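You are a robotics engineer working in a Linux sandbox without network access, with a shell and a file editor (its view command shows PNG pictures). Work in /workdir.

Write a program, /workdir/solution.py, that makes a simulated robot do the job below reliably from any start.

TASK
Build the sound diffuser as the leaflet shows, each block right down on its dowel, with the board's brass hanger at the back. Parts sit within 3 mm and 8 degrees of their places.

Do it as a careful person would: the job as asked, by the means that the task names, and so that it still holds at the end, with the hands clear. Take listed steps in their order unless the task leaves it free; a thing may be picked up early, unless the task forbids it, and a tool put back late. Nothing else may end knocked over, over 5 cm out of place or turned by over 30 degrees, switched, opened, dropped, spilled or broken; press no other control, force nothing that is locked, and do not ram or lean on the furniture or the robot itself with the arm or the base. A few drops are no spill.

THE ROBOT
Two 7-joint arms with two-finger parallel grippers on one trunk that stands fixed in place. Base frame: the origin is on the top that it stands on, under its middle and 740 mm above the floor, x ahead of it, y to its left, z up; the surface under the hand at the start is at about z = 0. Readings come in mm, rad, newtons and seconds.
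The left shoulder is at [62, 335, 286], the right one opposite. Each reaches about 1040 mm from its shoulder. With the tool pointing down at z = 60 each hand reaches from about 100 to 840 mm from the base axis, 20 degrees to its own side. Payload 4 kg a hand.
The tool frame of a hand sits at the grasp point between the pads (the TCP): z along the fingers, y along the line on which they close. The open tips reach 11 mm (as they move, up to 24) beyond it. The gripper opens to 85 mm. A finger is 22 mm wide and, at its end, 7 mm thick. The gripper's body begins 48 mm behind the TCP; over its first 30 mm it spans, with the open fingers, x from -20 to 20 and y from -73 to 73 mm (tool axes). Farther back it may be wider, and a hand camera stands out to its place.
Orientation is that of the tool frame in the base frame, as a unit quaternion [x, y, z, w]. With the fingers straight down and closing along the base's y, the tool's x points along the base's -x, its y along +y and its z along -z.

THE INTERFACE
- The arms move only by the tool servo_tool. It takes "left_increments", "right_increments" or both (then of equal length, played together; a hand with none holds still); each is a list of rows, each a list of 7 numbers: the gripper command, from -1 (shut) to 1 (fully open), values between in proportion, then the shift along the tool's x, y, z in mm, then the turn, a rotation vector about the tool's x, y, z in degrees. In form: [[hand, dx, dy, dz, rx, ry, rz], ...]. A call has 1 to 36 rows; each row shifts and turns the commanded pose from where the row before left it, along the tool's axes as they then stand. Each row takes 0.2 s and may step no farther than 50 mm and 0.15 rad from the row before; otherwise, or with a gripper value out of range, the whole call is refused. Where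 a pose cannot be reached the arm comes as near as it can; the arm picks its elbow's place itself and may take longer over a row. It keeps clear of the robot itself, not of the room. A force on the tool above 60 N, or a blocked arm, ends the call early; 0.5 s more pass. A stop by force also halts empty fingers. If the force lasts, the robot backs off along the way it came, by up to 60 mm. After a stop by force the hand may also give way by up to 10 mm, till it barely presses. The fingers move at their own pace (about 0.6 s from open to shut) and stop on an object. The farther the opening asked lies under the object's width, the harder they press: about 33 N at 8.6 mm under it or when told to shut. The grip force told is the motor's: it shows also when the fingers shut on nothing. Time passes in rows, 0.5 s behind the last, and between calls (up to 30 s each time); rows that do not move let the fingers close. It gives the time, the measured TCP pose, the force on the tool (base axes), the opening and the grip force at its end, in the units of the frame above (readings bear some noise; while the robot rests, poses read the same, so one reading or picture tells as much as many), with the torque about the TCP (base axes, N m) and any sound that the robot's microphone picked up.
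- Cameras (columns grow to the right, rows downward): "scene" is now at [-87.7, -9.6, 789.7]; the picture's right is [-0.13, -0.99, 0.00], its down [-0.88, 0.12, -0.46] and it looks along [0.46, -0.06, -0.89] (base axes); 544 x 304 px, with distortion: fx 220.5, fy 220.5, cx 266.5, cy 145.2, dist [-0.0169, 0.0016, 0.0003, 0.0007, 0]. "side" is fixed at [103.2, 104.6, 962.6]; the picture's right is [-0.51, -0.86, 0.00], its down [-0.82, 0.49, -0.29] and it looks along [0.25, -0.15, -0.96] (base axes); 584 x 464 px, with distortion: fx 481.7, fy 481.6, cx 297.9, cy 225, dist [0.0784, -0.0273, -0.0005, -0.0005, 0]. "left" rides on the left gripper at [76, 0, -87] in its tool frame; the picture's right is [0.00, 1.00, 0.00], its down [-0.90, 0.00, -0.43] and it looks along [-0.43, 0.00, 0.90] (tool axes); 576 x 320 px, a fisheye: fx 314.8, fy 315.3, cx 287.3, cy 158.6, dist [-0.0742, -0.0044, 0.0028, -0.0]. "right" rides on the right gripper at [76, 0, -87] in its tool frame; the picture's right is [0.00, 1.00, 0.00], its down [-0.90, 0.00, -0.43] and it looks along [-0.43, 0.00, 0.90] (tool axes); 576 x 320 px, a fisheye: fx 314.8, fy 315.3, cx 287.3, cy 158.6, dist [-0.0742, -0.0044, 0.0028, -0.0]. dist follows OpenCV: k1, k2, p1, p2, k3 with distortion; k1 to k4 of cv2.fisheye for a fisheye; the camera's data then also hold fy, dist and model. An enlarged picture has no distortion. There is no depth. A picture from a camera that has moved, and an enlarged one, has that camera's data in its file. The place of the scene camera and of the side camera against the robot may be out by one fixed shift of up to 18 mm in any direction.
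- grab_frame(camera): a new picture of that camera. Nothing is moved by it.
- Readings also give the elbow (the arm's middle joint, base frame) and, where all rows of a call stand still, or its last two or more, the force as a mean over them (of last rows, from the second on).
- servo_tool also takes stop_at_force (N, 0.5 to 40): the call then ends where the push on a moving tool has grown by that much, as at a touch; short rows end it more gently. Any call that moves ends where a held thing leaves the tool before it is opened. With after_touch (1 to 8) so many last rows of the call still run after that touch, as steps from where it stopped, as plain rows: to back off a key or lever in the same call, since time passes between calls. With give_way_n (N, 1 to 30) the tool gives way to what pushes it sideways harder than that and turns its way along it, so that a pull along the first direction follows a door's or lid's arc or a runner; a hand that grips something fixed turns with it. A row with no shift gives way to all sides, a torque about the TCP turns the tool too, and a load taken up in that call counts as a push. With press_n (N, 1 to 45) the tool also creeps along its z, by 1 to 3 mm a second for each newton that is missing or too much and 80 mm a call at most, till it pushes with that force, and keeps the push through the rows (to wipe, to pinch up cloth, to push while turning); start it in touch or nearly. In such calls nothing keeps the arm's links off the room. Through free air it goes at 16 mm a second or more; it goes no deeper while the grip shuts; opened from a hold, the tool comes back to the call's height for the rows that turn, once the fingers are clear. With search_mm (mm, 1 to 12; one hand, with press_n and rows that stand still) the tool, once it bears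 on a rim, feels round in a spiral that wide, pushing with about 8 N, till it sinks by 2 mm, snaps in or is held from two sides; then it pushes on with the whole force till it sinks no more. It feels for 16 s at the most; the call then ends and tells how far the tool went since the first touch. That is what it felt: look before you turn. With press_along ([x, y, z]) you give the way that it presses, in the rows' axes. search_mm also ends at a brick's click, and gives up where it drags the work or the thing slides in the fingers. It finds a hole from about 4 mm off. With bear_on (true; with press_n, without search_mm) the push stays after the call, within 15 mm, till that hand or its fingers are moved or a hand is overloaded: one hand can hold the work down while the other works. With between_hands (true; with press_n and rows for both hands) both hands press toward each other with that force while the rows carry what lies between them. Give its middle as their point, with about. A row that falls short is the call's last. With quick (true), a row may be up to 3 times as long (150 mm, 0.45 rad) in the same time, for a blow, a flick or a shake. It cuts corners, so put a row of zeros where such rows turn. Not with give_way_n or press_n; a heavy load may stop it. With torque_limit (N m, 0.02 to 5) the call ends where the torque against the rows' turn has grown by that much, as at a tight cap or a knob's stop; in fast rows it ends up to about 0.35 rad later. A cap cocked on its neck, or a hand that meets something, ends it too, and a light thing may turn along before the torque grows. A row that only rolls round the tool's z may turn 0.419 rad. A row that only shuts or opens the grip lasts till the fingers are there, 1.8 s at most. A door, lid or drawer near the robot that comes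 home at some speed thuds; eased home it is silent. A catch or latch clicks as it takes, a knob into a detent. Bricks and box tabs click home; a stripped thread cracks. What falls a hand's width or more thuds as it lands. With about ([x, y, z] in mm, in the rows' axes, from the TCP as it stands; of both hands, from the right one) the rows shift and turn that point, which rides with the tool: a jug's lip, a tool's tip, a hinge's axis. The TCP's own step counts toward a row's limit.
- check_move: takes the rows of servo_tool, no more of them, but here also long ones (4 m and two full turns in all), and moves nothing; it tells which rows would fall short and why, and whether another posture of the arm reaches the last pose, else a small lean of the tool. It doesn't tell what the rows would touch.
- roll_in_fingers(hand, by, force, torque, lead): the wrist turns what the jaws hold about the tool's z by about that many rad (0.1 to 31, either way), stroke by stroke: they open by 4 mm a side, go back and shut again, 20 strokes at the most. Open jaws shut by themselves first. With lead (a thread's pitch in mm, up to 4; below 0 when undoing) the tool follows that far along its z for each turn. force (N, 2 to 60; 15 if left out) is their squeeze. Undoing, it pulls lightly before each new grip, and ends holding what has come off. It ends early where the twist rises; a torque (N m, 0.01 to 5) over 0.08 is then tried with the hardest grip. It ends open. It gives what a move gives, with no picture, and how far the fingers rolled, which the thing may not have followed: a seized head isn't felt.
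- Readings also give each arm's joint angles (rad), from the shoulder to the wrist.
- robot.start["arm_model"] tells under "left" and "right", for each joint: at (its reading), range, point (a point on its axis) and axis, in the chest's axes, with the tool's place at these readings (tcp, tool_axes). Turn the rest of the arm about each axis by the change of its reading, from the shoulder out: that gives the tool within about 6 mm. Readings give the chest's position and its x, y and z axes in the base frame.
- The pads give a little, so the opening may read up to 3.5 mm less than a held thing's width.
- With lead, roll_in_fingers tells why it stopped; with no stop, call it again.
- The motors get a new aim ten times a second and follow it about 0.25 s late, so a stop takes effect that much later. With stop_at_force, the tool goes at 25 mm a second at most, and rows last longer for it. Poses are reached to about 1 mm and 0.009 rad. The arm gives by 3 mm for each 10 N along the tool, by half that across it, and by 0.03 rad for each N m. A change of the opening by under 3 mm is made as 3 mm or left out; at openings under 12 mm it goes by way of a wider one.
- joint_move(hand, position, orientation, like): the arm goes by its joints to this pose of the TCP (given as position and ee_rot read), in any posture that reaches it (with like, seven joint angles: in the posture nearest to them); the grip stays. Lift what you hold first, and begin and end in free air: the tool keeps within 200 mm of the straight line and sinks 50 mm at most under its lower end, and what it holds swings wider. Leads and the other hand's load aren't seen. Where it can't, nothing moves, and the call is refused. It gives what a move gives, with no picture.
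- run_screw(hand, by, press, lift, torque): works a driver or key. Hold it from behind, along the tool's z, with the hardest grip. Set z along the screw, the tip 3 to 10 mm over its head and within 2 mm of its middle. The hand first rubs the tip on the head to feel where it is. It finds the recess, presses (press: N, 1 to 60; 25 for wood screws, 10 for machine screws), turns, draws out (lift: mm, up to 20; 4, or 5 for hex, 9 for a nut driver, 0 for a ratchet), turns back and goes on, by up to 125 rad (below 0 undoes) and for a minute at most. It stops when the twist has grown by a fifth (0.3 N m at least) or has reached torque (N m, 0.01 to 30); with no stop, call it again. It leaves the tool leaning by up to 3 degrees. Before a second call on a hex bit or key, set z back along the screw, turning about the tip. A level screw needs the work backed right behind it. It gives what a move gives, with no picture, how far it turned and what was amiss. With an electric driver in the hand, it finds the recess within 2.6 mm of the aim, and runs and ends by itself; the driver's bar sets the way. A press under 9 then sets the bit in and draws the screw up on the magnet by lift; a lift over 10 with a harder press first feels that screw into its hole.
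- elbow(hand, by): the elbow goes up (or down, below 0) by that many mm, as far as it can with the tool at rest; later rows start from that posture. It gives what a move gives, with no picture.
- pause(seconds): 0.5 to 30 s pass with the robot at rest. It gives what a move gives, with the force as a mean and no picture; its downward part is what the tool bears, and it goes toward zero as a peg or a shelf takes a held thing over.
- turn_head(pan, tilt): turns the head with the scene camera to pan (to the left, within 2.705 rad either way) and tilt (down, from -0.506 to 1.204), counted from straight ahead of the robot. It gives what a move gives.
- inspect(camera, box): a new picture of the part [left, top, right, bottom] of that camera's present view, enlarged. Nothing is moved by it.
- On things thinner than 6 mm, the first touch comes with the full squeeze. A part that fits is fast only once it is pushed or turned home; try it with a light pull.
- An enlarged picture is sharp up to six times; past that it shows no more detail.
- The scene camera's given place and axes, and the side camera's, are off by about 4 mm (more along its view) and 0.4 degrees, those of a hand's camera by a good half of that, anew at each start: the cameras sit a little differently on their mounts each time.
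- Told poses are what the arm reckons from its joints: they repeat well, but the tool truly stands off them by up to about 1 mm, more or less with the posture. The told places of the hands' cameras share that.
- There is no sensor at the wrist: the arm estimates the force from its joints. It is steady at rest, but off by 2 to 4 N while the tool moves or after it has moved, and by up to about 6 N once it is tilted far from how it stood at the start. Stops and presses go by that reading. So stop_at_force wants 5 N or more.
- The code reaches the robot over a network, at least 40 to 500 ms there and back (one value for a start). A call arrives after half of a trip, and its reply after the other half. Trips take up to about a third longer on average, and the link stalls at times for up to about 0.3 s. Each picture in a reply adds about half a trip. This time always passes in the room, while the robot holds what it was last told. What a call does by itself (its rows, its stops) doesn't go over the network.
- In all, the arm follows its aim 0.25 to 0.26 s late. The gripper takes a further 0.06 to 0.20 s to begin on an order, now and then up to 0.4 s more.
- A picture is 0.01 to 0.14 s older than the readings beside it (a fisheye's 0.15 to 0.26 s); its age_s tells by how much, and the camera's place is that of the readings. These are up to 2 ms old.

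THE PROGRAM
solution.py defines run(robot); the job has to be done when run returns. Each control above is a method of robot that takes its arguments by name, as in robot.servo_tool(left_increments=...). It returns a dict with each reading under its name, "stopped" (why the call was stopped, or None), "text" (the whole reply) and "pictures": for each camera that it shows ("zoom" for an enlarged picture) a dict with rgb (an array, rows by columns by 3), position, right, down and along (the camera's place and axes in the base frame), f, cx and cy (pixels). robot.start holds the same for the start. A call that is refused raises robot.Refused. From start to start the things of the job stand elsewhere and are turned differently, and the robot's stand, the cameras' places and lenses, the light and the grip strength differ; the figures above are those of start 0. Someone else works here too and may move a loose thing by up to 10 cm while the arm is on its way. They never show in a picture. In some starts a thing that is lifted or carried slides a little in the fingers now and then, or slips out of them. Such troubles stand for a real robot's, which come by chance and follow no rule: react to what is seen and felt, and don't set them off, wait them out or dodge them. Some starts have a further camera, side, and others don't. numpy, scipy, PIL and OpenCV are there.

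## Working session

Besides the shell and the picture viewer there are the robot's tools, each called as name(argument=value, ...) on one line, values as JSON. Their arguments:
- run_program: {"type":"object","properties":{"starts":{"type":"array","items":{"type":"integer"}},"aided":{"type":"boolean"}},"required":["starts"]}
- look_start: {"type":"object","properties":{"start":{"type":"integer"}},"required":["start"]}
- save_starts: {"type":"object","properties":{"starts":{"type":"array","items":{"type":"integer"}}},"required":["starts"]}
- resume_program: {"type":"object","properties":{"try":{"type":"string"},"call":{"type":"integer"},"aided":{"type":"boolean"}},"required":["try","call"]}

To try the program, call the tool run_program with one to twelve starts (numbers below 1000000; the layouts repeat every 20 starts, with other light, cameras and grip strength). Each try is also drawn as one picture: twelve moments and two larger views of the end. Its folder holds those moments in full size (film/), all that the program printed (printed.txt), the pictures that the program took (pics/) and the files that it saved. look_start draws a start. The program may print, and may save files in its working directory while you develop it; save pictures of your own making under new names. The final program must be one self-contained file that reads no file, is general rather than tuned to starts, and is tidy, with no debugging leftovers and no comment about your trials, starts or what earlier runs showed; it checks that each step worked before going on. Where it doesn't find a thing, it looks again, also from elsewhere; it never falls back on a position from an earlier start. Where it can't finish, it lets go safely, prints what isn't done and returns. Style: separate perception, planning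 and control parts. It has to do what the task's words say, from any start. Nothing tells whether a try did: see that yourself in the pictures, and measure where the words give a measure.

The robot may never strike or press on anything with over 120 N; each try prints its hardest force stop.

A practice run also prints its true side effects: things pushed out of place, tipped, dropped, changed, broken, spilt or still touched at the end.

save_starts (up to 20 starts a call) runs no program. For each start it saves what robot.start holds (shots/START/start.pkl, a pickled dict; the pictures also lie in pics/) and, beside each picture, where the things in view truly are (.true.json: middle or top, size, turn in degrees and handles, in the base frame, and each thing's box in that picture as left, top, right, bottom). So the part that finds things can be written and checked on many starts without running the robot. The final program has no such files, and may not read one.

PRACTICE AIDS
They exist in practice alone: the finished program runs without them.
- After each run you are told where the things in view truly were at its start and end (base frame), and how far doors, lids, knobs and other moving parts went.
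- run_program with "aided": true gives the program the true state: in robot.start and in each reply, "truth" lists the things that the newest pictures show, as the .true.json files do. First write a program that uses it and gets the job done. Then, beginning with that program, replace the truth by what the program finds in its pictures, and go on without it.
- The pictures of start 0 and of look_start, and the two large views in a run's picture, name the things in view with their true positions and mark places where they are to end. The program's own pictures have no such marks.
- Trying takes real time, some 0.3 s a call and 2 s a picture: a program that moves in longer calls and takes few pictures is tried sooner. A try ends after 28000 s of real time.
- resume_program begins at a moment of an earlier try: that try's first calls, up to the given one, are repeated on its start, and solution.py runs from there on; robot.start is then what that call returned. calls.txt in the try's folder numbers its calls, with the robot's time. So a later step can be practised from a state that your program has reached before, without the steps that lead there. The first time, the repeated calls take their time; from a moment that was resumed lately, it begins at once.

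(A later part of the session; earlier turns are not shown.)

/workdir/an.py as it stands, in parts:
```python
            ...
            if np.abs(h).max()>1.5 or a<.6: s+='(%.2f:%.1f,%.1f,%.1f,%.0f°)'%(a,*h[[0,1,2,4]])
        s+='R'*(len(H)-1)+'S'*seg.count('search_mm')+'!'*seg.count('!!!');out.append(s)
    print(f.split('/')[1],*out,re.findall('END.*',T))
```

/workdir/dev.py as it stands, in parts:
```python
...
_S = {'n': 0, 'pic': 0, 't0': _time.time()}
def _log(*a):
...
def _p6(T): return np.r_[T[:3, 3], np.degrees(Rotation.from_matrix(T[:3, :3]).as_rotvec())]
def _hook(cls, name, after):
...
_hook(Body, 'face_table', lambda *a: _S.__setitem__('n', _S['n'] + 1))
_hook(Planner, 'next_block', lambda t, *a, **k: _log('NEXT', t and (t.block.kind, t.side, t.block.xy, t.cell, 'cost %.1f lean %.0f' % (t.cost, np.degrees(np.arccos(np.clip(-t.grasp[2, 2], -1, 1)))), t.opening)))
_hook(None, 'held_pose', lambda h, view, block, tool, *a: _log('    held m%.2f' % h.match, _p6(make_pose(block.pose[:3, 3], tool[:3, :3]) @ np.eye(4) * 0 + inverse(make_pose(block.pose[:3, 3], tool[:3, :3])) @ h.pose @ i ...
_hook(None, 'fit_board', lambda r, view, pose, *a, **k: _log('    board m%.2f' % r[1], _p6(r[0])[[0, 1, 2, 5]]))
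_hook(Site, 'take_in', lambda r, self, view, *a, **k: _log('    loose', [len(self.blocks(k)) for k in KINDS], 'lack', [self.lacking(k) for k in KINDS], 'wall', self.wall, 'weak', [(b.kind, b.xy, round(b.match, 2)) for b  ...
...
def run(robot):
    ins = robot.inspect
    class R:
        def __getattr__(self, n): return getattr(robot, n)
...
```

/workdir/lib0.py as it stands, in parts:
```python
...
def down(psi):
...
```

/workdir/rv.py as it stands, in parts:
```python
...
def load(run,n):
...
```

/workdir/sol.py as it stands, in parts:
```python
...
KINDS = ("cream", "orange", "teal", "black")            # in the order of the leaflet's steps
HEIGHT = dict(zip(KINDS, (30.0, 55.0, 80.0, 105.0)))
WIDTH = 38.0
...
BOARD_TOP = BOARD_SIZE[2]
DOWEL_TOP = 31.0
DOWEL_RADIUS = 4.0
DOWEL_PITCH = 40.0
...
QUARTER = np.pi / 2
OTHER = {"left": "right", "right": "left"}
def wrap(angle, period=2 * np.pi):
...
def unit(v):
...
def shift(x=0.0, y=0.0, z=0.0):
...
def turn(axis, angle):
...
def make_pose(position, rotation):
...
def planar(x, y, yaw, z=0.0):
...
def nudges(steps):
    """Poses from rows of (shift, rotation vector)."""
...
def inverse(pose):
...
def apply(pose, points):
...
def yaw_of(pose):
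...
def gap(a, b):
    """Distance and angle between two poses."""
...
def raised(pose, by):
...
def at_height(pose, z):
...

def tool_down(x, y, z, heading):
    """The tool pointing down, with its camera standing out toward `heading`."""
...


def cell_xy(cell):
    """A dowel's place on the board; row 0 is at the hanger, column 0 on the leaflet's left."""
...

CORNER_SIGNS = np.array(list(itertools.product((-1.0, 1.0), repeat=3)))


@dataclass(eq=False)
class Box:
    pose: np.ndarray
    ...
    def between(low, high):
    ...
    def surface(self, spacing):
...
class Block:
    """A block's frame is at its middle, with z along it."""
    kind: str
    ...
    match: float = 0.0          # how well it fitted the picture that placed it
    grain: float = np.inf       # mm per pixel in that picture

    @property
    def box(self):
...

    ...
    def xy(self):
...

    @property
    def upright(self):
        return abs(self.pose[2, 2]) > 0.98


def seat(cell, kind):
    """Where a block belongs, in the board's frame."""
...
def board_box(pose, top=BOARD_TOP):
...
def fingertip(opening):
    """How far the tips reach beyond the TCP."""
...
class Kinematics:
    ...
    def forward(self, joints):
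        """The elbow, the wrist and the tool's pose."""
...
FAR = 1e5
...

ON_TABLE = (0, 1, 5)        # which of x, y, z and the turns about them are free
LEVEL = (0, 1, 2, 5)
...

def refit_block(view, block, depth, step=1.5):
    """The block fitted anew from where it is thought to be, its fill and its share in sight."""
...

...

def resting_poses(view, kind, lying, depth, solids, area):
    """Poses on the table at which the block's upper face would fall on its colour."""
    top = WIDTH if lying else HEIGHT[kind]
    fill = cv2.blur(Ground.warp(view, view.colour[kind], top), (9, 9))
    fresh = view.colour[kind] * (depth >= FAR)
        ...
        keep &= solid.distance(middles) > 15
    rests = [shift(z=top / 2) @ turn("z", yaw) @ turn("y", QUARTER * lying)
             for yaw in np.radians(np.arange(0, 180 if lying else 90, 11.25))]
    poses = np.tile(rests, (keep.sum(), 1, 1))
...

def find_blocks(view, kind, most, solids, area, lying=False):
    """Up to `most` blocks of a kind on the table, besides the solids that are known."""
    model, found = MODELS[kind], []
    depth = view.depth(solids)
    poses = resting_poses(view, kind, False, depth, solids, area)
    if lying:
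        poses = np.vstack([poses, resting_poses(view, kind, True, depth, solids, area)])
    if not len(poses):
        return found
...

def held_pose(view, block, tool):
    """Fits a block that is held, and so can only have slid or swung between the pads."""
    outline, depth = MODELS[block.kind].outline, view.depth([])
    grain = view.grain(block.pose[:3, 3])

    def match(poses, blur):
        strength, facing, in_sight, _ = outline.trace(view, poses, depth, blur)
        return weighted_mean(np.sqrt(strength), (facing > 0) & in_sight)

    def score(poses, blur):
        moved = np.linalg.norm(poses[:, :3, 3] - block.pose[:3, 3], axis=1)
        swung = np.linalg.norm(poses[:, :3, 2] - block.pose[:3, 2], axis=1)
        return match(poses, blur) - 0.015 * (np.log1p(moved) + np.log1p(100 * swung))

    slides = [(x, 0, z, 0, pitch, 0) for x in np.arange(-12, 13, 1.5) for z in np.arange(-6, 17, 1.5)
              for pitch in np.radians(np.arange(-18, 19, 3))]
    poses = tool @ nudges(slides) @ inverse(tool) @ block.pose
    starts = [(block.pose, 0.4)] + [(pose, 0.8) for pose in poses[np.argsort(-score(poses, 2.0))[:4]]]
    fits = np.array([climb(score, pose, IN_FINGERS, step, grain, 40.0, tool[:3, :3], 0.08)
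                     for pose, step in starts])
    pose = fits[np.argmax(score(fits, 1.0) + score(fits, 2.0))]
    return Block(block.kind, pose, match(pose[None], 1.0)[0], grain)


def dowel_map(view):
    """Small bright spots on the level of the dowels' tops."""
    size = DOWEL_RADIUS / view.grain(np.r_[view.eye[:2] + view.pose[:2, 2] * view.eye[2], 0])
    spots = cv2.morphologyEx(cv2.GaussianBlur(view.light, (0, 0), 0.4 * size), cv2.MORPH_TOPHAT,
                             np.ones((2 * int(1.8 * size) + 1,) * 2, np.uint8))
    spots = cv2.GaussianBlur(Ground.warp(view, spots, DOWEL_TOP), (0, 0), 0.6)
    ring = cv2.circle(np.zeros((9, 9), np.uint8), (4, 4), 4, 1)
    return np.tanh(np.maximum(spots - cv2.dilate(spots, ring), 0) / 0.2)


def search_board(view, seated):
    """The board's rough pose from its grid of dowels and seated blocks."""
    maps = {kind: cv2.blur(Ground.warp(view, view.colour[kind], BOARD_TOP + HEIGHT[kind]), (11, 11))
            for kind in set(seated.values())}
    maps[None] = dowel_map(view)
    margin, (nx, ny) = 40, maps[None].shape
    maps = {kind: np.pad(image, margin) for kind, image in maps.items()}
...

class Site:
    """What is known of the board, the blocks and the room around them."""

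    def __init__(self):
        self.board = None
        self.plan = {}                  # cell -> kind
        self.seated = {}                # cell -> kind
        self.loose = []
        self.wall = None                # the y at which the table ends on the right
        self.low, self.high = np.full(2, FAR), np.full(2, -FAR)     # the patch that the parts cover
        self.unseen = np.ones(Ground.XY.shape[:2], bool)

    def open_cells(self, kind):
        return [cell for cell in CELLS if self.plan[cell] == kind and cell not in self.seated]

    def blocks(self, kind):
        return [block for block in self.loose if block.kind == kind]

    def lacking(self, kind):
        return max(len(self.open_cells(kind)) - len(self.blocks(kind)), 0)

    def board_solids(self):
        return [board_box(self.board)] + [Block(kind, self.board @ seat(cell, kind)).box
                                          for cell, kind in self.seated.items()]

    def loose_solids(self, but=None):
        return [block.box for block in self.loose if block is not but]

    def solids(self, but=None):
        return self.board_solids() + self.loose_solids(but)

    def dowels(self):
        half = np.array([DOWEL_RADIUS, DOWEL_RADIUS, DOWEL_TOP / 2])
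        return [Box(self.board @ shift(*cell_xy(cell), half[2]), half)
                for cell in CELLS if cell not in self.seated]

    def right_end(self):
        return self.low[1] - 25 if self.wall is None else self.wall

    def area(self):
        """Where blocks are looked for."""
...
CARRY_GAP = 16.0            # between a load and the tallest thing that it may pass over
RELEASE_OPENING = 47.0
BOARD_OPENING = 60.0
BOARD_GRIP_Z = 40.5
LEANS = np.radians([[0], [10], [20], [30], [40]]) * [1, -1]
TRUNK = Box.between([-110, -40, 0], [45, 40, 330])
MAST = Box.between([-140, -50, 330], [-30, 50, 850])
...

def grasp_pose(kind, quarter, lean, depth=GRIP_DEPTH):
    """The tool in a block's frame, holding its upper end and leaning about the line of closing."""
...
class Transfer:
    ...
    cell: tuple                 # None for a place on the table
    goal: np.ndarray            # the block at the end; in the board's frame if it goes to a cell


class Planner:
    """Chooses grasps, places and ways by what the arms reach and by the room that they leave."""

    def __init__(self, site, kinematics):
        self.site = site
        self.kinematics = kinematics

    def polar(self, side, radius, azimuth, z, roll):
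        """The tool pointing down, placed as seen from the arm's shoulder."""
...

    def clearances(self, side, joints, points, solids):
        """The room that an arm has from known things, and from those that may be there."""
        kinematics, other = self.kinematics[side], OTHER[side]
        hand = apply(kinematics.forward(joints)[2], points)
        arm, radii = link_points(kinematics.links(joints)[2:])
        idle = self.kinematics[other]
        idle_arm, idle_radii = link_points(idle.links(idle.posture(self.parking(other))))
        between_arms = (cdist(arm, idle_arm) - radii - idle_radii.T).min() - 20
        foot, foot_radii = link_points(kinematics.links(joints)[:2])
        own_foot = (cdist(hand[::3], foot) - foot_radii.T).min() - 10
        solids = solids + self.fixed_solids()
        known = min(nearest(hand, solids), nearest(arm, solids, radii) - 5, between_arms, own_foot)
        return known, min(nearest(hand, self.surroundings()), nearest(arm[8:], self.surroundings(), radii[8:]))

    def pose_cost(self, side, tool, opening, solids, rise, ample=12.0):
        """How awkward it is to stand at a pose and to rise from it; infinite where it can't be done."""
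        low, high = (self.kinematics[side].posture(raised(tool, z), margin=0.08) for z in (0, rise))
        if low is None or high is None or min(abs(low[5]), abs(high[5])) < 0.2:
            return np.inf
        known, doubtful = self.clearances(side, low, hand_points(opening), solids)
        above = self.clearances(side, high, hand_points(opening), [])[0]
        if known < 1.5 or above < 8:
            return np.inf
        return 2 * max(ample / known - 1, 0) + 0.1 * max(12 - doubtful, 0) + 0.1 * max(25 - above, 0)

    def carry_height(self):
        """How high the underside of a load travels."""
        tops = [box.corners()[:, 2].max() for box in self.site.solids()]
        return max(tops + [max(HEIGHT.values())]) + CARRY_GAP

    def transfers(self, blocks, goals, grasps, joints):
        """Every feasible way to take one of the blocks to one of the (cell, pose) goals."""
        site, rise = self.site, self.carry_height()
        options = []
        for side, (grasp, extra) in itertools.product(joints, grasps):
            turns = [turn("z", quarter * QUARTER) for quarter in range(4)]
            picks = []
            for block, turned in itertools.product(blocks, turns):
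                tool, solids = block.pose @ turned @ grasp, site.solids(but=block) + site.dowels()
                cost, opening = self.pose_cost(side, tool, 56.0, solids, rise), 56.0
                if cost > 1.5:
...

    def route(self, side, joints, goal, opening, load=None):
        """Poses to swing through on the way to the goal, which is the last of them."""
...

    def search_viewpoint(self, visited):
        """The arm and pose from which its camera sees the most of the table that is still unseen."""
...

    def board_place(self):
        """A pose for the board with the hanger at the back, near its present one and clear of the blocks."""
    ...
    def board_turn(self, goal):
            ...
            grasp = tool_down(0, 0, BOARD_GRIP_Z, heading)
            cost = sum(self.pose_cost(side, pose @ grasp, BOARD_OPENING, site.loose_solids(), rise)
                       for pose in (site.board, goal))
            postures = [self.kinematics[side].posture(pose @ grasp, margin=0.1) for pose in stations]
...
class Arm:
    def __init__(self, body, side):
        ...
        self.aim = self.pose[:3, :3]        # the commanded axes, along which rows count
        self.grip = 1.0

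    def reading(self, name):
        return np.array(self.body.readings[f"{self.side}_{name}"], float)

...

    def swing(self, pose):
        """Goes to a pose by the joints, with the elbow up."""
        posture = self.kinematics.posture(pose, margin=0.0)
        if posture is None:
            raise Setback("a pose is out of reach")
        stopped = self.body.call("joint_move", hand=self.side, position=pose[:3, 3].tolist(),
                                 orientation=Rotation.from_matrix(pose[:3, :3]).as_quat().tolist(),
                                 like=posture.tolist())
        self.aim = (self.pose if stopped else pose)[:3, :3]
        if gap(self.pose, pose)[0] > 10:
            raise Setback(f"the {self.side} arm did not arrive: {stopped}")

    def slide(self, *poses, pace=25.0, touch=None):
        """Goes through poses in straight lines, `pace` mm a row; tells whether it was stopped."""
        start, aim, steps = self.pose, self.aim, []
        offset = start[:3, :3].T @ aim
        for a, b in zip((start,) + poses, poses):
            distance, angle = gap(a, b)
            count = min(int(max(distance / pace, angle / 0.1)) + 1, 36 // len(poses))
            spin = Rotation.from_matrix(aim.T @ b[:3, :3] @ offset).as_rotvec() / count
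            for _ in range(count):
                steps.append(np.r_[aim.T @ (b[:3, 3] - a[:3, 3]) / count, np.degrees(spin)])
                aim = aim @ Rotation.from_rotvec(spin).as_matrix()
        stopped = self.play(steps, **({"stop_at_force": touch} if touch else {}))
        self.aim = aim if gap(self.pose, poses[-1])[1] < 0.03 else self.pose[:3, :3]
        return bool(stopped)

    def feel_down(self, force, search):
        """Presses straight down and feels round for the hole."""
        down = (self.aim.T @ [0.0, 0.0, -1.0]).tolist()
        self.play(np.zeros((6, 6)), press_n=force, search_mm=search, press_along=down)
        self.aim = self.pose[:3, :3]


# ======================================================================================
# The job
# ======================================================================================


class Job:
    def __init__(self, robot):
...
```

View /workdir/v/r.png

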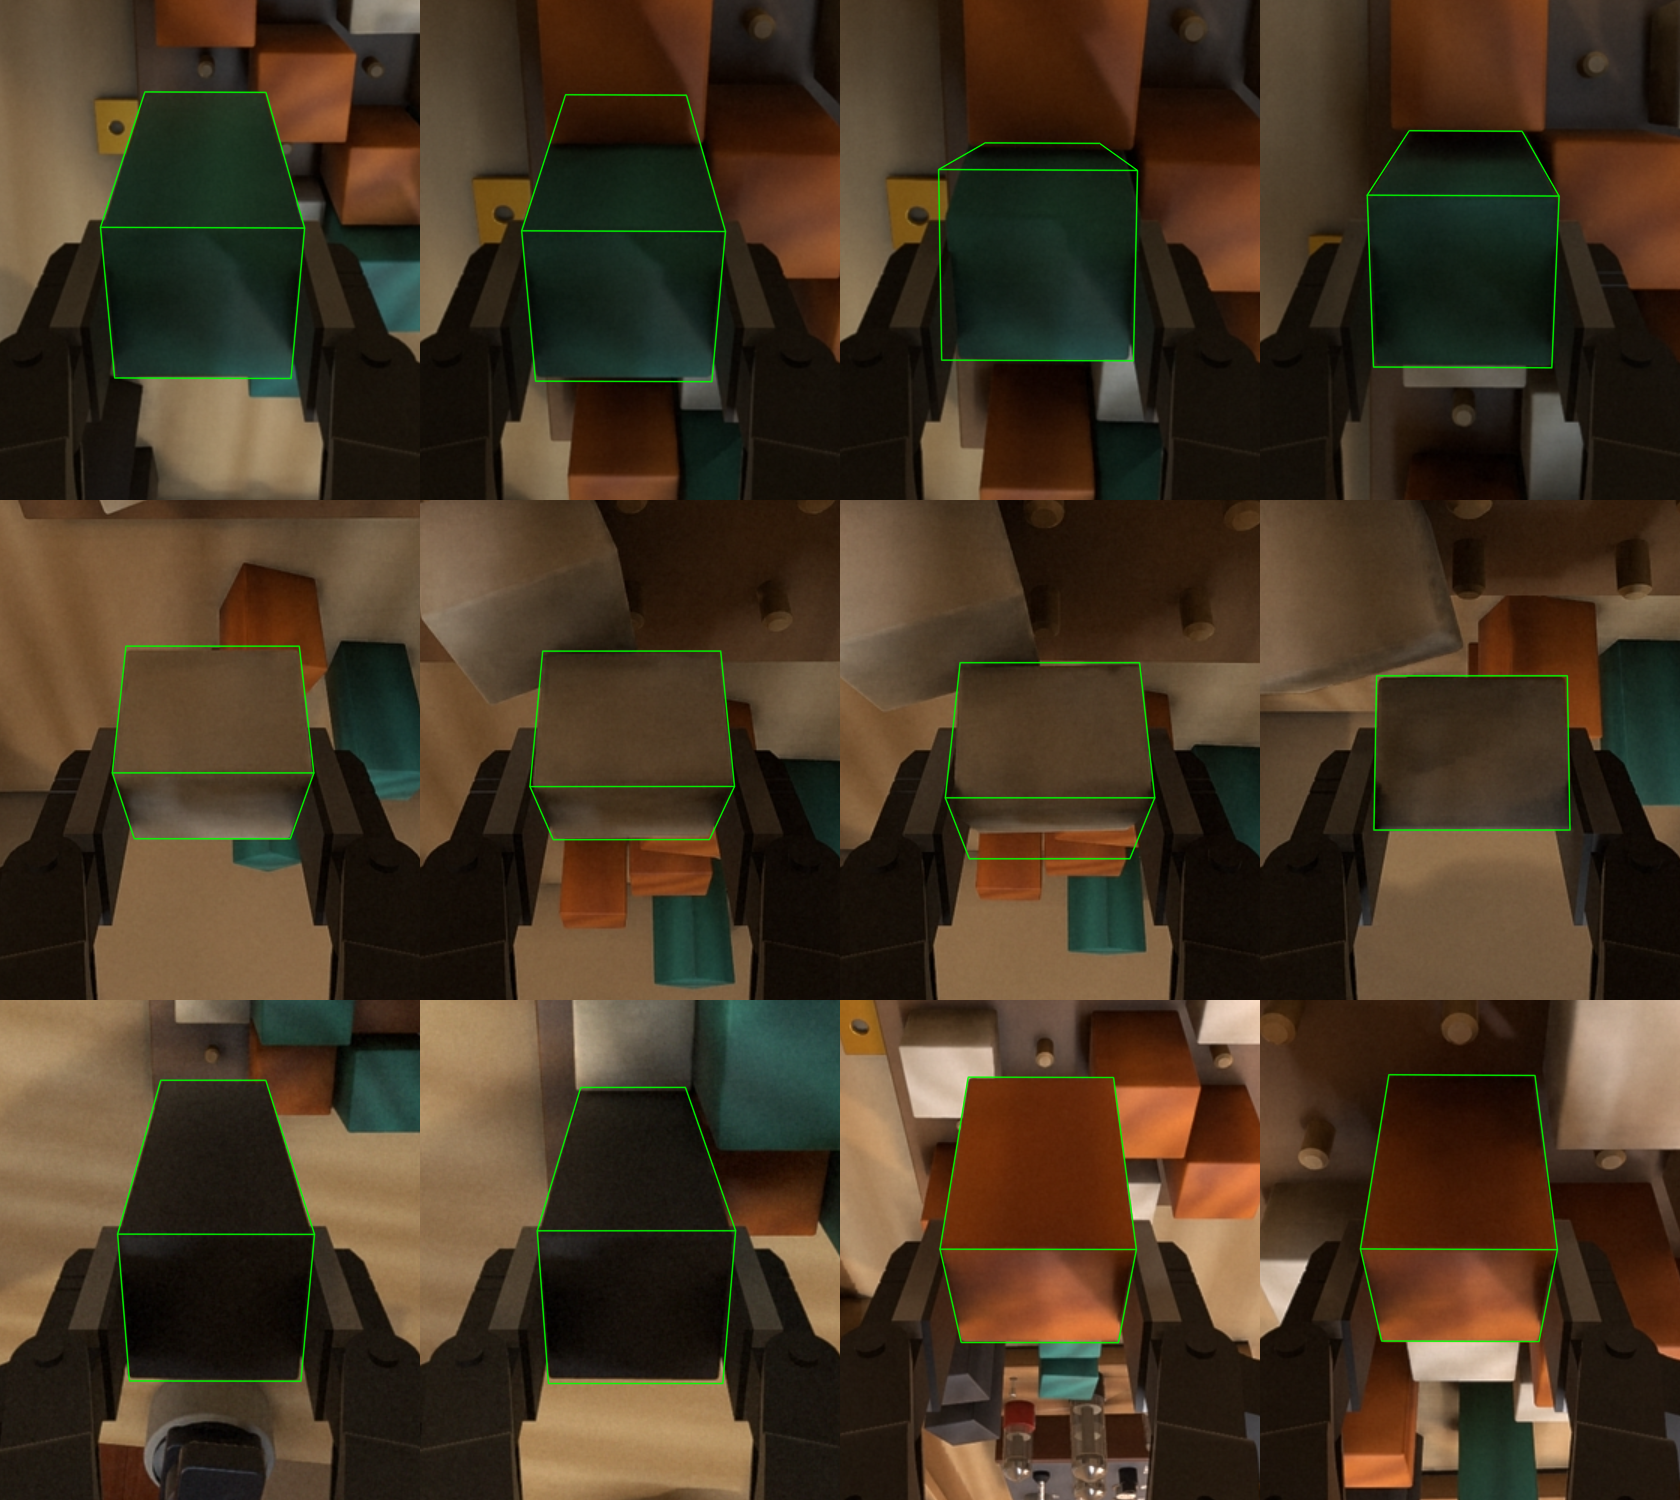

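```bash
cd /workdir && python - <<'E'
s=open('src/a_geometry.py').read()
s=s.replace('''    """A block's frame is at its middle, with z along it."""''','''    """A block's frame is at its middle, with z along it and away from the hole."""''')
s=s.replace('''    grain: float = np.inf       # mm per pixel in that picture
''','''    grain: float = np.inf       # mm per pixel in that picture
    sure: bool = True           # False while it is only presumed to stand upright
''')
s=s.replace('''    def upright(self):
        return abs(self.pose[2, 2]) > 0.98
''','''    def top(self):
        return self.box.corners()[:, 2].max()

    @property
    def standing(self):
        """Whether it stands on the table with the hole down."""
        return self.pose[2, 2] > 0.99 and self.pose[2, 3] < HEIGHT[self.kind] / 2 + 4
''')
s=s.replace('''def tool_down(''','''def above(pose, lowest):
    return at_height(pose, max(pose[2, 3], lowest))


def tool_down(''')
s=s.replace('''CORNER_SIGNS =''','''QUARTER_TURNS = [turn("z", k * QUARTER) for k in range(4)]
END_OVER_END = turn("x", np.pi)
CORNER_SIGNS =''')
open('src/a_geometry.py','w').write(s)

s=open('src/b_perception.py').read()
a=s.index('ON_TABLE = (0, 1, 5)');b=s.index('def refit_block')
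s=s[:a]+'''# Which of x, y, z and the turns about them a fit may change.
ON_TABLE = (0, 1, 5)
LEVEL = (0, 1, 2, 5)
SLIDING = (0, 1, 2)
SWINGING = (0, 1, 2, 4)
ANYHOW = (0, 1, 2, 3, 4, 5)


def climb(score, pose, free, step, grain, lever=25.0, axes=np.eye(3), finest=0.12):
    """Improves a pose by ever smaller shifts and turns along `axes`; a turn's step is step / lever."""
    levels = (-2, -1, 0, 1, 2) if len(free) <= 3 else (-1, 0, 1)
    pattern = np.zeros((len(levels) ** len(free), 6))
    pattern[:, free] = list(itertools.product(levels, repeat=len(free)))
    pattern = pattern[np.argsort(np.abs(pattern).sum(axis=1), kind="stable")]
    if free == ANYHOW:
        pattern = pattern[np.abs(pattern).sum(axis=1) <= 2]
    for _ in range(6 * len(free)):
        frame = make_pose(pose[:3, 3], axes)
        poses = frame @ nudges(pattern * np.repeat([step, step / lever], 3)) @ inverse(frame) @ pose
        best = np.argmax(score(poses, blur_for(step, grain)))
        pose = poses[best]
        if np.abs(pattern[best]).max() < levels[-1]:
            step /= 2.2
        if step < finest:
            break
    return pose


'''+s[b:]
s=s.replace('def resting_poses(view, kind, lying, depth, solids, area):','def standing_poses(view, kind, depth, solids, area):').replace("    top = WIDTH if lying else HEIGHT[kind]\n","    top = HEIGHT[kind]\n")
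s=s.replace('''    rests = [shift(z=top / 2) @ turn("z", yaw) @ turn("y", QUARTER * lying)
             for yaw in np.radians(np.arange(0, 180 if lying else 90, 11.25))]''','''    rests = [planar(0, 0, yaw, top / 2) for yaw in np.arange(8) * QUARTER / 8]''')
s=s.replace("def find_blocks(view, kind, most, solids, area, lying=False):","def find_blocks(view, kind, most, solids, area):").replace("blocks of a kind on the table, besides","blocks of a kind standing on the table, besides")
s=s.replace('''    poses = resting_poses(view, kind, False, depth, solids, area)
    if lying:
        poses = np.vstack([poses, resting_poses(view, kind, True, depth, solids, area)])
''','''    poses = standing_poses(view, kind, depth, solids, area)
''')
a=s.index('def held_pose');b=s.index('def dowel_map')
s=s[:a]+'''def held_pose(view, block, tool):
    """Fits a block that is held, and so can only have slid or swung between the pads."""
    outline, depth = MODELS[block.kind].outline, view.depth([])
    grain = view.grain(block.pose[:3, 3])

    def match(poses, blur):
        strength, facing, in_sight, _ = outline.trace(view, poses, depth, blur)
        return weighted_mean(np.sqrt(strength), (facing > 0) & in_sight)

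    def score(poses, blur):
        moved = np.linalg.norm(poses[:, :3, 3] - block.pose[:3, 3], axis=1)
        swung = np.linalg.norm(poses[:, :3, 2] - block.pose[:3, 2], axis=1) > 1e-3
        return match(poses, blur) - 0.015 * np.log1p(moved) - 0.05 * swung

    fits = [climb(score, block.pose, SLIDING, 0.4, grain, axes=tool[:3, :3])]
    for free, swings in ((SLIDING, [0]), (SWINGING, np.radians(np.arange(-28.5, 30, 3)))):
        slides = [(x, 0, z, 0, swing, 0) for x in np.arange(-18, 19, 1.5)
                  for z in np.arange(-6, 17, 1.5) for swing in swings]
        poses = tool @ nudges(slides) @ inverse(tool) @ block.pose
        fits += [climb(score, pose, free, 0.8, grain, 40.0, tool[:3, :3])
                 for pose in poses[np.argsort(-score(poses, 2.0))[:3]]]
    fits = np.array(fits)
    pose = fits[np.argmax(score(fits, 1.0) + score(fits, 2.0))]
    return Block(block.kind, pose, match(pose[None], 1.0)[0], grain)


class Scrutiny:
    """Fits a block of one kind, however it lies, to several pictures at once."""

    GOOD = 0.45

    def __init__(self, views, kind, solids):
        self.kind, self.solids = kind, solids
        self.pictures = [(view, view.depth(solids)) for view in views]

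    def rate(self, poses, blur=1.0):
        """The match, and in how many pictures' worth it is seen."""
        rates = np.array([MODELS[self.kind].rate(view, poses, depth, blur) for view, depth in self.pictures])
        return weighted_mean(rates[:, 0].T, rates[:, 2].T), rates[:, 2].sum(axis=0)

    def score(self, poses, blur):
        match, seen = self.rate(poses, blur)
        lowest = poses[:, 2, 3] - np.abs(poses[:, 2, :3]) @ Block(self.kind, np.eye(4)).box.half
        return (match + 0.5) * seen / (seen + 0.15) + 0.02 * np.minimum(lowest + 1, 0)

    def fit(self, pose, free, step):
        """The best block near a pose, and in how many pictures' worth it is seen."""
        grain = min(view.grain(pose[:3, 3]) for view, _ in self.pictures)
        pose = climb(self.score, pose, free, step, grain, finest=0.2)
        match, seen = self.rate(pose[None])
        return Block(self.kind, pose, match[0], grain), seen[0]

    def seeds(self, xy, explained):
        """Points near xy that have the kind's colour from all sides, other than by known blocks."""
        across, up = np.arange(-168.0, 169.0, 7.0), np.arange(10.0, 165.0, 7.0)
        grid = np.stack(np.meshgrid(xy[0] + across, xy[1] + across, up), axis=-1)
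        points = grid.reshape(len(across), -1, 3)
        seen, coloured, fresh = np.zeros((3,) + points.shape[:2])
        for view, depth in self.pictures:
            local = apply(inverse(view.pose), points)
            in_sight, uv = view.sees(local, depth), view.pixels(local)
            colour = in_sight * lookup(view.colour[self.kind], uv)
            seen += in_sight
            coloured += colour
            fresh += colour * (lookup(view.depth(explained), uv, smooth=False) >= FAR)
        solid = (coloured > np.maximum(0.72 * seen, 1.4)) * np.minimum(fresh, 1)
        bulk, seeds = ndimage.uniform_filter(solid.reshape(grid.shape[:3]), 5), []
        while len(seeds) < 3 and bulk.max() > 0.06:
            seeds.append(grid.reshape(-1, 3)[bulk.argmax()])
            bulk[np.linalg.norm(grid - seeds[-1], axis=-1) < 45] = 0
        return seeds

    def find(self, xy, explained):
        """The block that best accounts for unexplained colour near xy; or None."""
        random, count, fits = np.random.default_rng(0), 4500, []
        for seed in self.seeds(xy, explained):
            angles = random.uniform(0, np.pi, (count, 3)) * [2, 0.5, 0.5]
            angles[::4, 1:], angles[1::4, 1:] = (0, 0), (QUARTER, 0)
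            poses = nudges(np.c_[seed + random.normal(0, 7, (count, 3)),
                                 Rotation.from_euler("ZYZ", angles).as_rotvec()])
            poses[:, :3, 3] += poses[:, :3, 2] * random.normal(0, HEIGHT[self.kind] / 6, (count, 1))
            fits += [self.fit(pose, ANYHOW, 4.0) for pose in poses[np.argsort(-self.score(poses, 4.0))[:8]]]
        blocks = [block for block, seen in fits
                  if seen > 0.9 and block.match > self.GOOD and overlap(block.box, self.solids) < 5]
        return self.settle(max(blocks, key=lambda block: block.match)) if blocks else None

    def settle(self, block):
        """Squares a block that rests flat on the table, and turns its frame away from the hole."""
        up = np.argmax(np.abs(block.pose[2, :3]))
        axis = block.pose[:3, up] * np.sign(block.pose[2, up])
        if axis[2] > 0.99 and abs(block.pose[2, 3] - block.box.half[up]) < 4:
            square = Rotation.from_rotvec(np.cross(axis, [0, 0, 1])).as_matrix() @ block.pose[:3, :3]
            block, _ = self.fit(make_pose(np.r_[block.xy, block.box.half[up]], square), ON_TABLE, 1.0)
        turned = Block(block.kind, block.pose @ END_OVER_END, block.match, block.grain)
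        votes = [hole_vote(view, block, depth) - hole_vote(view, turned, depth) for view, depth in self.pictures]
        return turned if sum(votes) > 0.01 * block.pose[2, 2] else block


def hole_vote(view, block, depth):
    """Up to 1 where a hole shows in the block's upper end, down to -1 where that end is plain."""
    angles = np.arange(16) * np.pi / 8
    rings = np.array([[(r * np.cos(a), r * np.sin(a), HEIGHT[block.kind] / 2) for a in angles]
                      for r in (1.5, 3.0, 9.0, 11.0)])
    to_camera = inverse(view.pose) @ block.pose
    local = apply(to_camera, rings)
    facing = -to_camera[:3, 2] @ unit(local[0, 0])
    if facing < 0.2 or not view.sees(local, depth).all():
        return 0.0
    light = lookup(view.light, view.pixels(local))
    darker = np.percentile(light[2:], 25) - np.percentile(light[:2], 25)
    return facing ** 2 * np.clip(darker / 0.12 - 1, -1, 1)


'''+s[b:]
s=s[:s.index('class Site:')]+'''class Site:
    """What is known of the board, the blocks and the room around them."""

    def __init__(self):
        self.board = None
        self.plan = {}                  # cell -> kind
        self.seated = {}                # cell -> kind
        self.loose = []
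        self.wall = None                # the y at which the table ends on the right
        self.low, self.high = np.full(2, FAR), np.full(2, -FAR)     # the patch that the parts cover
        self.unseen = np.ones(Ground.XY.shape[:2])
        self.doubts = []                # places that want a close look
        self.tumbled = False            # whether a block may have fallen over

    def open_cells(self, kind):
        return [cell for cell in CELLS if self.plan.get(cell) == kind and cell not in self.seated]

    def next_kind(self):
        return next((kind for kind in KINDS if self.open_cells(kind)), None)

    def blocks(self, kind):
        return [block for block in self.loose if block.kind == kind]

    def lacking(self, kind):
        return max(len(self.open_cells(kind)) - len(self.blocks(kind)), 0)

    def seated_block(self, cell):
        return Block(self.plan[cell], self.board @ seat(cell, self.plan[cell]))

    def loose_solids(self, but=None):
        return [block.box for block in self.loose if block is not but]

    def solids(self, but=None):
        """The board and the blocks, but for one loose block or one cell's."""
        seated = [self.seated_block(cell).box for cell in self.seated if cell != but]
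        return [board_box(self.board)] + seated + self.loose_solids(but)

    def dowels(self):
        half = np.array([DOWEL_RADIUS, DOWEL_RADIUS, DOWEL_TOP / 2])
        return [Box(self.board @ shift(*cell_xy(cell), half[2]), half)
                for cell in CELLS if cell not in self.seated]

    def right_end(self):
        return self.low[1] - 25 if self.wall is None else self.wall

    def area(self):
        """Where blocks are looked for."""
        y = self.board[1, 3]
        return Box.between([20, y - 480 if self.wall is None else self.wall, -10], [560, y + 420, 200])

    def note_seated(self, cell):
        kind = self.seated[cell] = self.plan[cell]
        if not self.open_cells(kind):
            self.loose = [block for block in self.loose if block.kind != kind]

    def unseat(self, cell, block):
        del self.seated[cell]
        self.loose.append(block)
        return block

    def sits_in(self, cell, block):
        off = inverse(self.seated_block(cell).pose) @ block.pose
        return (np.hypot(*off[:2, 3]) < 4 and off[2, 3] < 3 and off[2, 2] > 0.995
                and abs(wrap(yaw_of(off), QUARTER)) < np.radians(4.5))

    def refit_board(self, view, held=()):
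        """Measures the board anew, wherever it is in the picture; tells whether it was found."""
        solids = self.loose_solids() + list(held)
        board, match = fit_board(view, self.board, self.seated, solids)
        if match < 0.62:
            board, match = max((board, match), locate_board(view, self.seated, solids), key=lambda fit: fit[1])
        if match > 0.55:
            if abs(wrap(yaw_of(board) - yaw_of(self.board))) > QUARTER and not self.seated:
                board = board @ turn("z", np.pi)
            self.board = board
        return match > 0.55

    def take_in(self, view):
        """Refits the standing blocks in sight, forgets those that are gone and adds new ones."""
        for block in [block for block in self.loose if block.standing]:
            self.refit(view, block)
        for kind in reversed(KINDS):
            if self.open_cells(kind) or not self.plan:
                for block in find_blocks(view, kind, self.lacking(kind) + 3, self.solids(), self.area()):
                    block.sure = not self.tumbled
                    if self.lacking(kind) or block.match > 0.62:
                        self.loose.append(block)
        corners = np.vstack([board_box(self.board).corners()]
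                            + [block.box.corners() for block in self.loose if block.match > 0.5])
        self.low = np.minimum(self.low, corners[:, :2].min(axis=0))
        self.high = np.maximum(self.high, corners[:, :2].max(axis=0))
        clear = Ground.warp(view, (view.depth(self.loose_solids()) >= FAR).astype(np.float32), 30)
        close = (np.linalg.norm(Ground.XY - view.eye[:2], axis=-1) < 220) & (view.camera != "scene")
        self.unseen *= 1 - cv2.erode(clear, np.ones((15, 15), np.uint8)) * np.where(close, 0.95, 0.5)

    def refit(self, view, block):
        """Updates or forgets one standing block; tells whether the picture shows it where it was."""
        depth = view.depth(self.solids(but=block))
        if MODELS[block.kind].rate(view, block.pose[None], depth)[2, 0] < 0.5:
            return False
        fit, fill, seen = refit_block(view, block, depth)
        outline_match = fit.match + 0.5 * (1 - fill)
        if outline_match > 0.45 and fill > (0.2 if block.kind == "cream" else 0.7):
            moved = gap(fit.pose, block.pose)[0] > 4 and fit.match > 0.6 and seen > 0.8
            if moved or fit.grain < 1.2 * block.grain:
                block.pose, block.match, block.grain = fit.pose, fit.match, fit.grain
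            return True
        if seen > 0.75 and fit.match < 0.3 and outline_match < 0.5:
            self.loose.remove(block)
            if self.tumbled:
                self.doubts.append(block.xy)
        return False

    def scrutinise(self, views, xy):
        """Works out from several pictures how the blocks near xy lie."""
        for block in [block for block in self.loose if np.linalg.norm(block.xy - xy) < 130]:
            fit, seen = Scrutiny(views, block.kind, self.solids(but=block)).fit(block.pose, ON_TABLE, 1.0)
            if not block.sure or (seen > 0.7 and fit.match < Scrutiny.GOOD):
                self.loose.remove(block)
            elif seen > 0.7:
                block.pose, block.match, block.grain = fit.pose, fit.match, fit.grain
        for kind in reversed(KINDS):
            self.find_strays(views, kind, xy)
        for cell, kind in list(self.seated.items()):
            fit, seen = Scrutiny(views, kind, self.solids(but=cell)).fit(self.seated_block(cell).pose, LEVEL, 1.5)
            if seen > 0.9 and fit.match > Scrutiny.GOOD and not self.sits_in(cell, fit):
                self.unseat(cell, fit)
        self.doubts = [place for place in self.doubts if np.linalg.norm(place - xy) > 70]

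    def find_strays(self, views, kind, xy):
        while self.lacking(kind):
            known = self.blocks(kind) + [self.seated_block(cell) for cell in self.seated if self.plan[cell] == kind]
            block = Scrutiny(views, kind, self.solids()).find(xy, [other.box for other in known])
            if block is None:
                return
            self.loose.append(block)
            for cell in self.open_cells(kind):
                if self.sits_in(cell, block):
                    self.loose.remove(block)
                    self.note_seated(cell)


'''
open('src/b_perception.py','w').write(s)

s=open('src/c_planning.py').read()
s=s.replace("LEANS = np.radians([[0], [10], [20], [30], [40]]) * [1, -1]\n","")
s=s.replace("RELEASE_OPENING = 47.0","WIDE, NARROW = 56.0, 47.0     # openings round a block")
a=s.index('def grasp_pose');b=s.index('@dataclass\nclass Transfer')
s=s[:a]+'''def grasp_pose(kind, lean, least_depth=7.0):
    """The tool in a block's frame, holding its upper end and leaning about the line of closing."""
    sunk = max(GRIP_DEPTH - PAD_MIDDLE * np.cos(lean) - 11 * abs(np.sin(lean)), least_depth)
    return (tool_down(0, 0, HEIGHT[kind] / 2 - sunk, 0) @ turn("y", lean)
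            @ shift(z=PAD_MIDDLE - fingertip(WIDTH)))


def all_round_grasps(kind):
    """Grasps on either end, for a block that may lie anyhow."""
    return [end @ grasp_pose(kind, lean, least_depth=10.0) for end in (np.eye(4), END_OVER_END)
            for lean in np.radians(np.arange(-75, 76, 15))]


def backed_off(tool):
    """Where the fingers are just clear of what they grasp: as straight above as the pads allow."""
    closing = tool[:3, 1]
    return shift(*35 * unit(np.array([0, 0, 1]) - closing[2] * closing)) @ tool


def tilt(tool):
    return np.arccos(np.clip(-tool[2, 2], -1, 1))


'''+s[b:]
a=s.index('    def clearances');b=s.index('    def route(')
s=s[:a]+'''    def clearances(self, side, joints, points, solids):
        """The room that an arm has from known things, and from those that may be there."""
        kinematics, idle = self.kinematics[side], self.kinematics[OTHER[side]]
        links = kinematics.links(joints)
        hand = apply(kinematics.forward(joints)[2], points)
        arm, radii = link_points(links[2:])
        foot, foot_radii = link_points(links[:2])
        other, other_radii = link_points(idle.links(idle.posture(self.parking(OTHER[side]))))
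        from_other = min((cdist(arm, other) - radii - other_radii.T).min(),
                         (cdist(hand[::5], other) - other_radii.T).min())
        from_foot = (cdist(hand[::5], foot) - foot_radii.T).min()
        solids, surroundings = solids + self.fixed_solids(), self.surroundings()
        return (min(nearest(hand, solids), nearest(arm, solids, radii) - 5, from_other - 45, from_foot - 10),
                min(nearest(hand, surroundings), nearest(arm[8:], surroundings, radii[8:]), from_other - 75))

    def pose_cost(self, side, tool, opening, solids, ample):
        """How awkward it is to come down to a pose, where `ample` room is as good as more."""
        if tilt(tool) > 1.1:
            return np.inf
        stages = [tool, backed_off(tool), raised(tool, self.carry_height())]
        postures = [self.kinematics[side].posture(stage, margin=0.08) for stage in stages]
        if any(posture is None or abs(posture[5]) < 0.2 for posture in postures):
            return np.inf
        known, doubtful = self.clearances(side, postures[0], hand_points(opening), solids)
        if abs(tool[2, 1]) > 0.05:
            known = min(known, self.clearances(side, postures[1], hand_points(opening), solids)[0])
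        overhead = self.clearances(side, postures[2], hand_points(opening), [])[0]
        if known < ample / 4 or overhead < 8:
            return np.inf
        return (2 * max(ample / known - 1, 0) + 0.1 * max(12 - doubtful, 0) + 0.1 * max(25 - overhead, 0)
                + 3 * tilt(tool))

    def carry_height(self):
        """How high the underside of a load travels."""
        site = self.site
        tops = ([BOARD_TOP + HEIGHT[kind] for kind in site.seated.values()]
                + [block.top for block in site.loose if not block.standing])
        return max(tops + list(HEIGHT.values())) + CARRY_GAP

    def hover_height(self):
        """A height of the TCP at which the empty hand clears every block."""
        return max(HOVER, self.carry_height() + 26)

    def takes(self, side, blocks, grasp):
        """Yields the cost, block, quarter turn, opening and posture of each way to use a grasp."""
        for block in blocks:
            solids = self.site.solids(but=block) + self.site.dowels()
            for turned in QUARTER_TURNS:
                tool, ample = block.pose @ turned @ grasp, 12.0 if block.standing else 6.0
                best = self.pose_cost(side, tool, WIDE, solids, ample), WIDE
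                if best[0] > 1.5:
                    best = min(best, (self.pose_cost(side, tool, NARROW, solids, ample) + 1.5, NARROW))
                if best[0] < np.inf:
                    yield best[0], block, turned, best[1], self.kinematics[side].posture(tool)

    def puts(self, side, goals, grasp, solids):
        """Yields the cost, cell, block's pose and posture of each way to reach a (cell, pose) goal."""
        board = self.site.board
        for (cell, goal), turned in itertools.product(goals, QUARTER_TURNS):
            tool = (board if cell else np.eye(4)) @ goal @ turned @ grasp
            cost = self.pose_cost(side, tool, NARROW, solids, 5.0 if cell else 10.0)
            if cost < np.inf:
                blind = max(board_box(board, 600).distance(apply(tool, [75, 0, 0])), 0) if cell else 0
                yield cost + blind / 30, cell, goal @ turned, self.kinematics[side].posture(tool)

    def transfers(self, blocks, goals, grasps):
        """Every feasible way to take one of the blocks to one of the goals."""
        solids = self.site.solids(but=blocks[0] if len(blocks) == 1 else None) + self.site.dowels()
        options = []
        for side, grasp in itertools.product(self.arms, grasps):
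            takes = list(self.takes(side, blocks, grasp))
            puts = list(self.puts(side, goals, grasp, solids)) if takes else []
            for (cost, block, turned, opening, start), (more, cell, goal, end) in itertools.product(takes, puts):
                travel = np.abs(start - self.arms[side].joints).max() + np.abs(end - start).max()
                option = Transfer(cost + more + 0.3 * travel + 2 * self.arms[side].parked, side, block,
                                  turned @ grasp, opening, cell, goal @ inverse(turned))
                option.cost += 3 * sum(option.likeness(old) for old in self.failed)
                options.append(option)
        return options

    def to_board(self, blocks):
        """The transfer to begin with, such that the other blocks, all of a kind, still find their cells."""
        site, kind = self.site, blocks[0].kind
        others = site.loose_solids(but=blocks[0] if len(blocks) == 1 else None)
        shaft = Box.between([-WIDTH / 2, -WIDTH / 2, BOARD_TOP], [WIDTH / 2, WIDTH / 2, 200]).surface(10)
        cells = [cell for cell in site.open_cells(kind)
                 if nearest(apply(site.board @ shift(*cell_xy(cell)), shaft), others) > 0]
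        goals = [(cell, seat(cell, kind)) for cell in cells]
        costs, best, chosen = np.full((len(blocks), len(cells)), 1e3), {}, []
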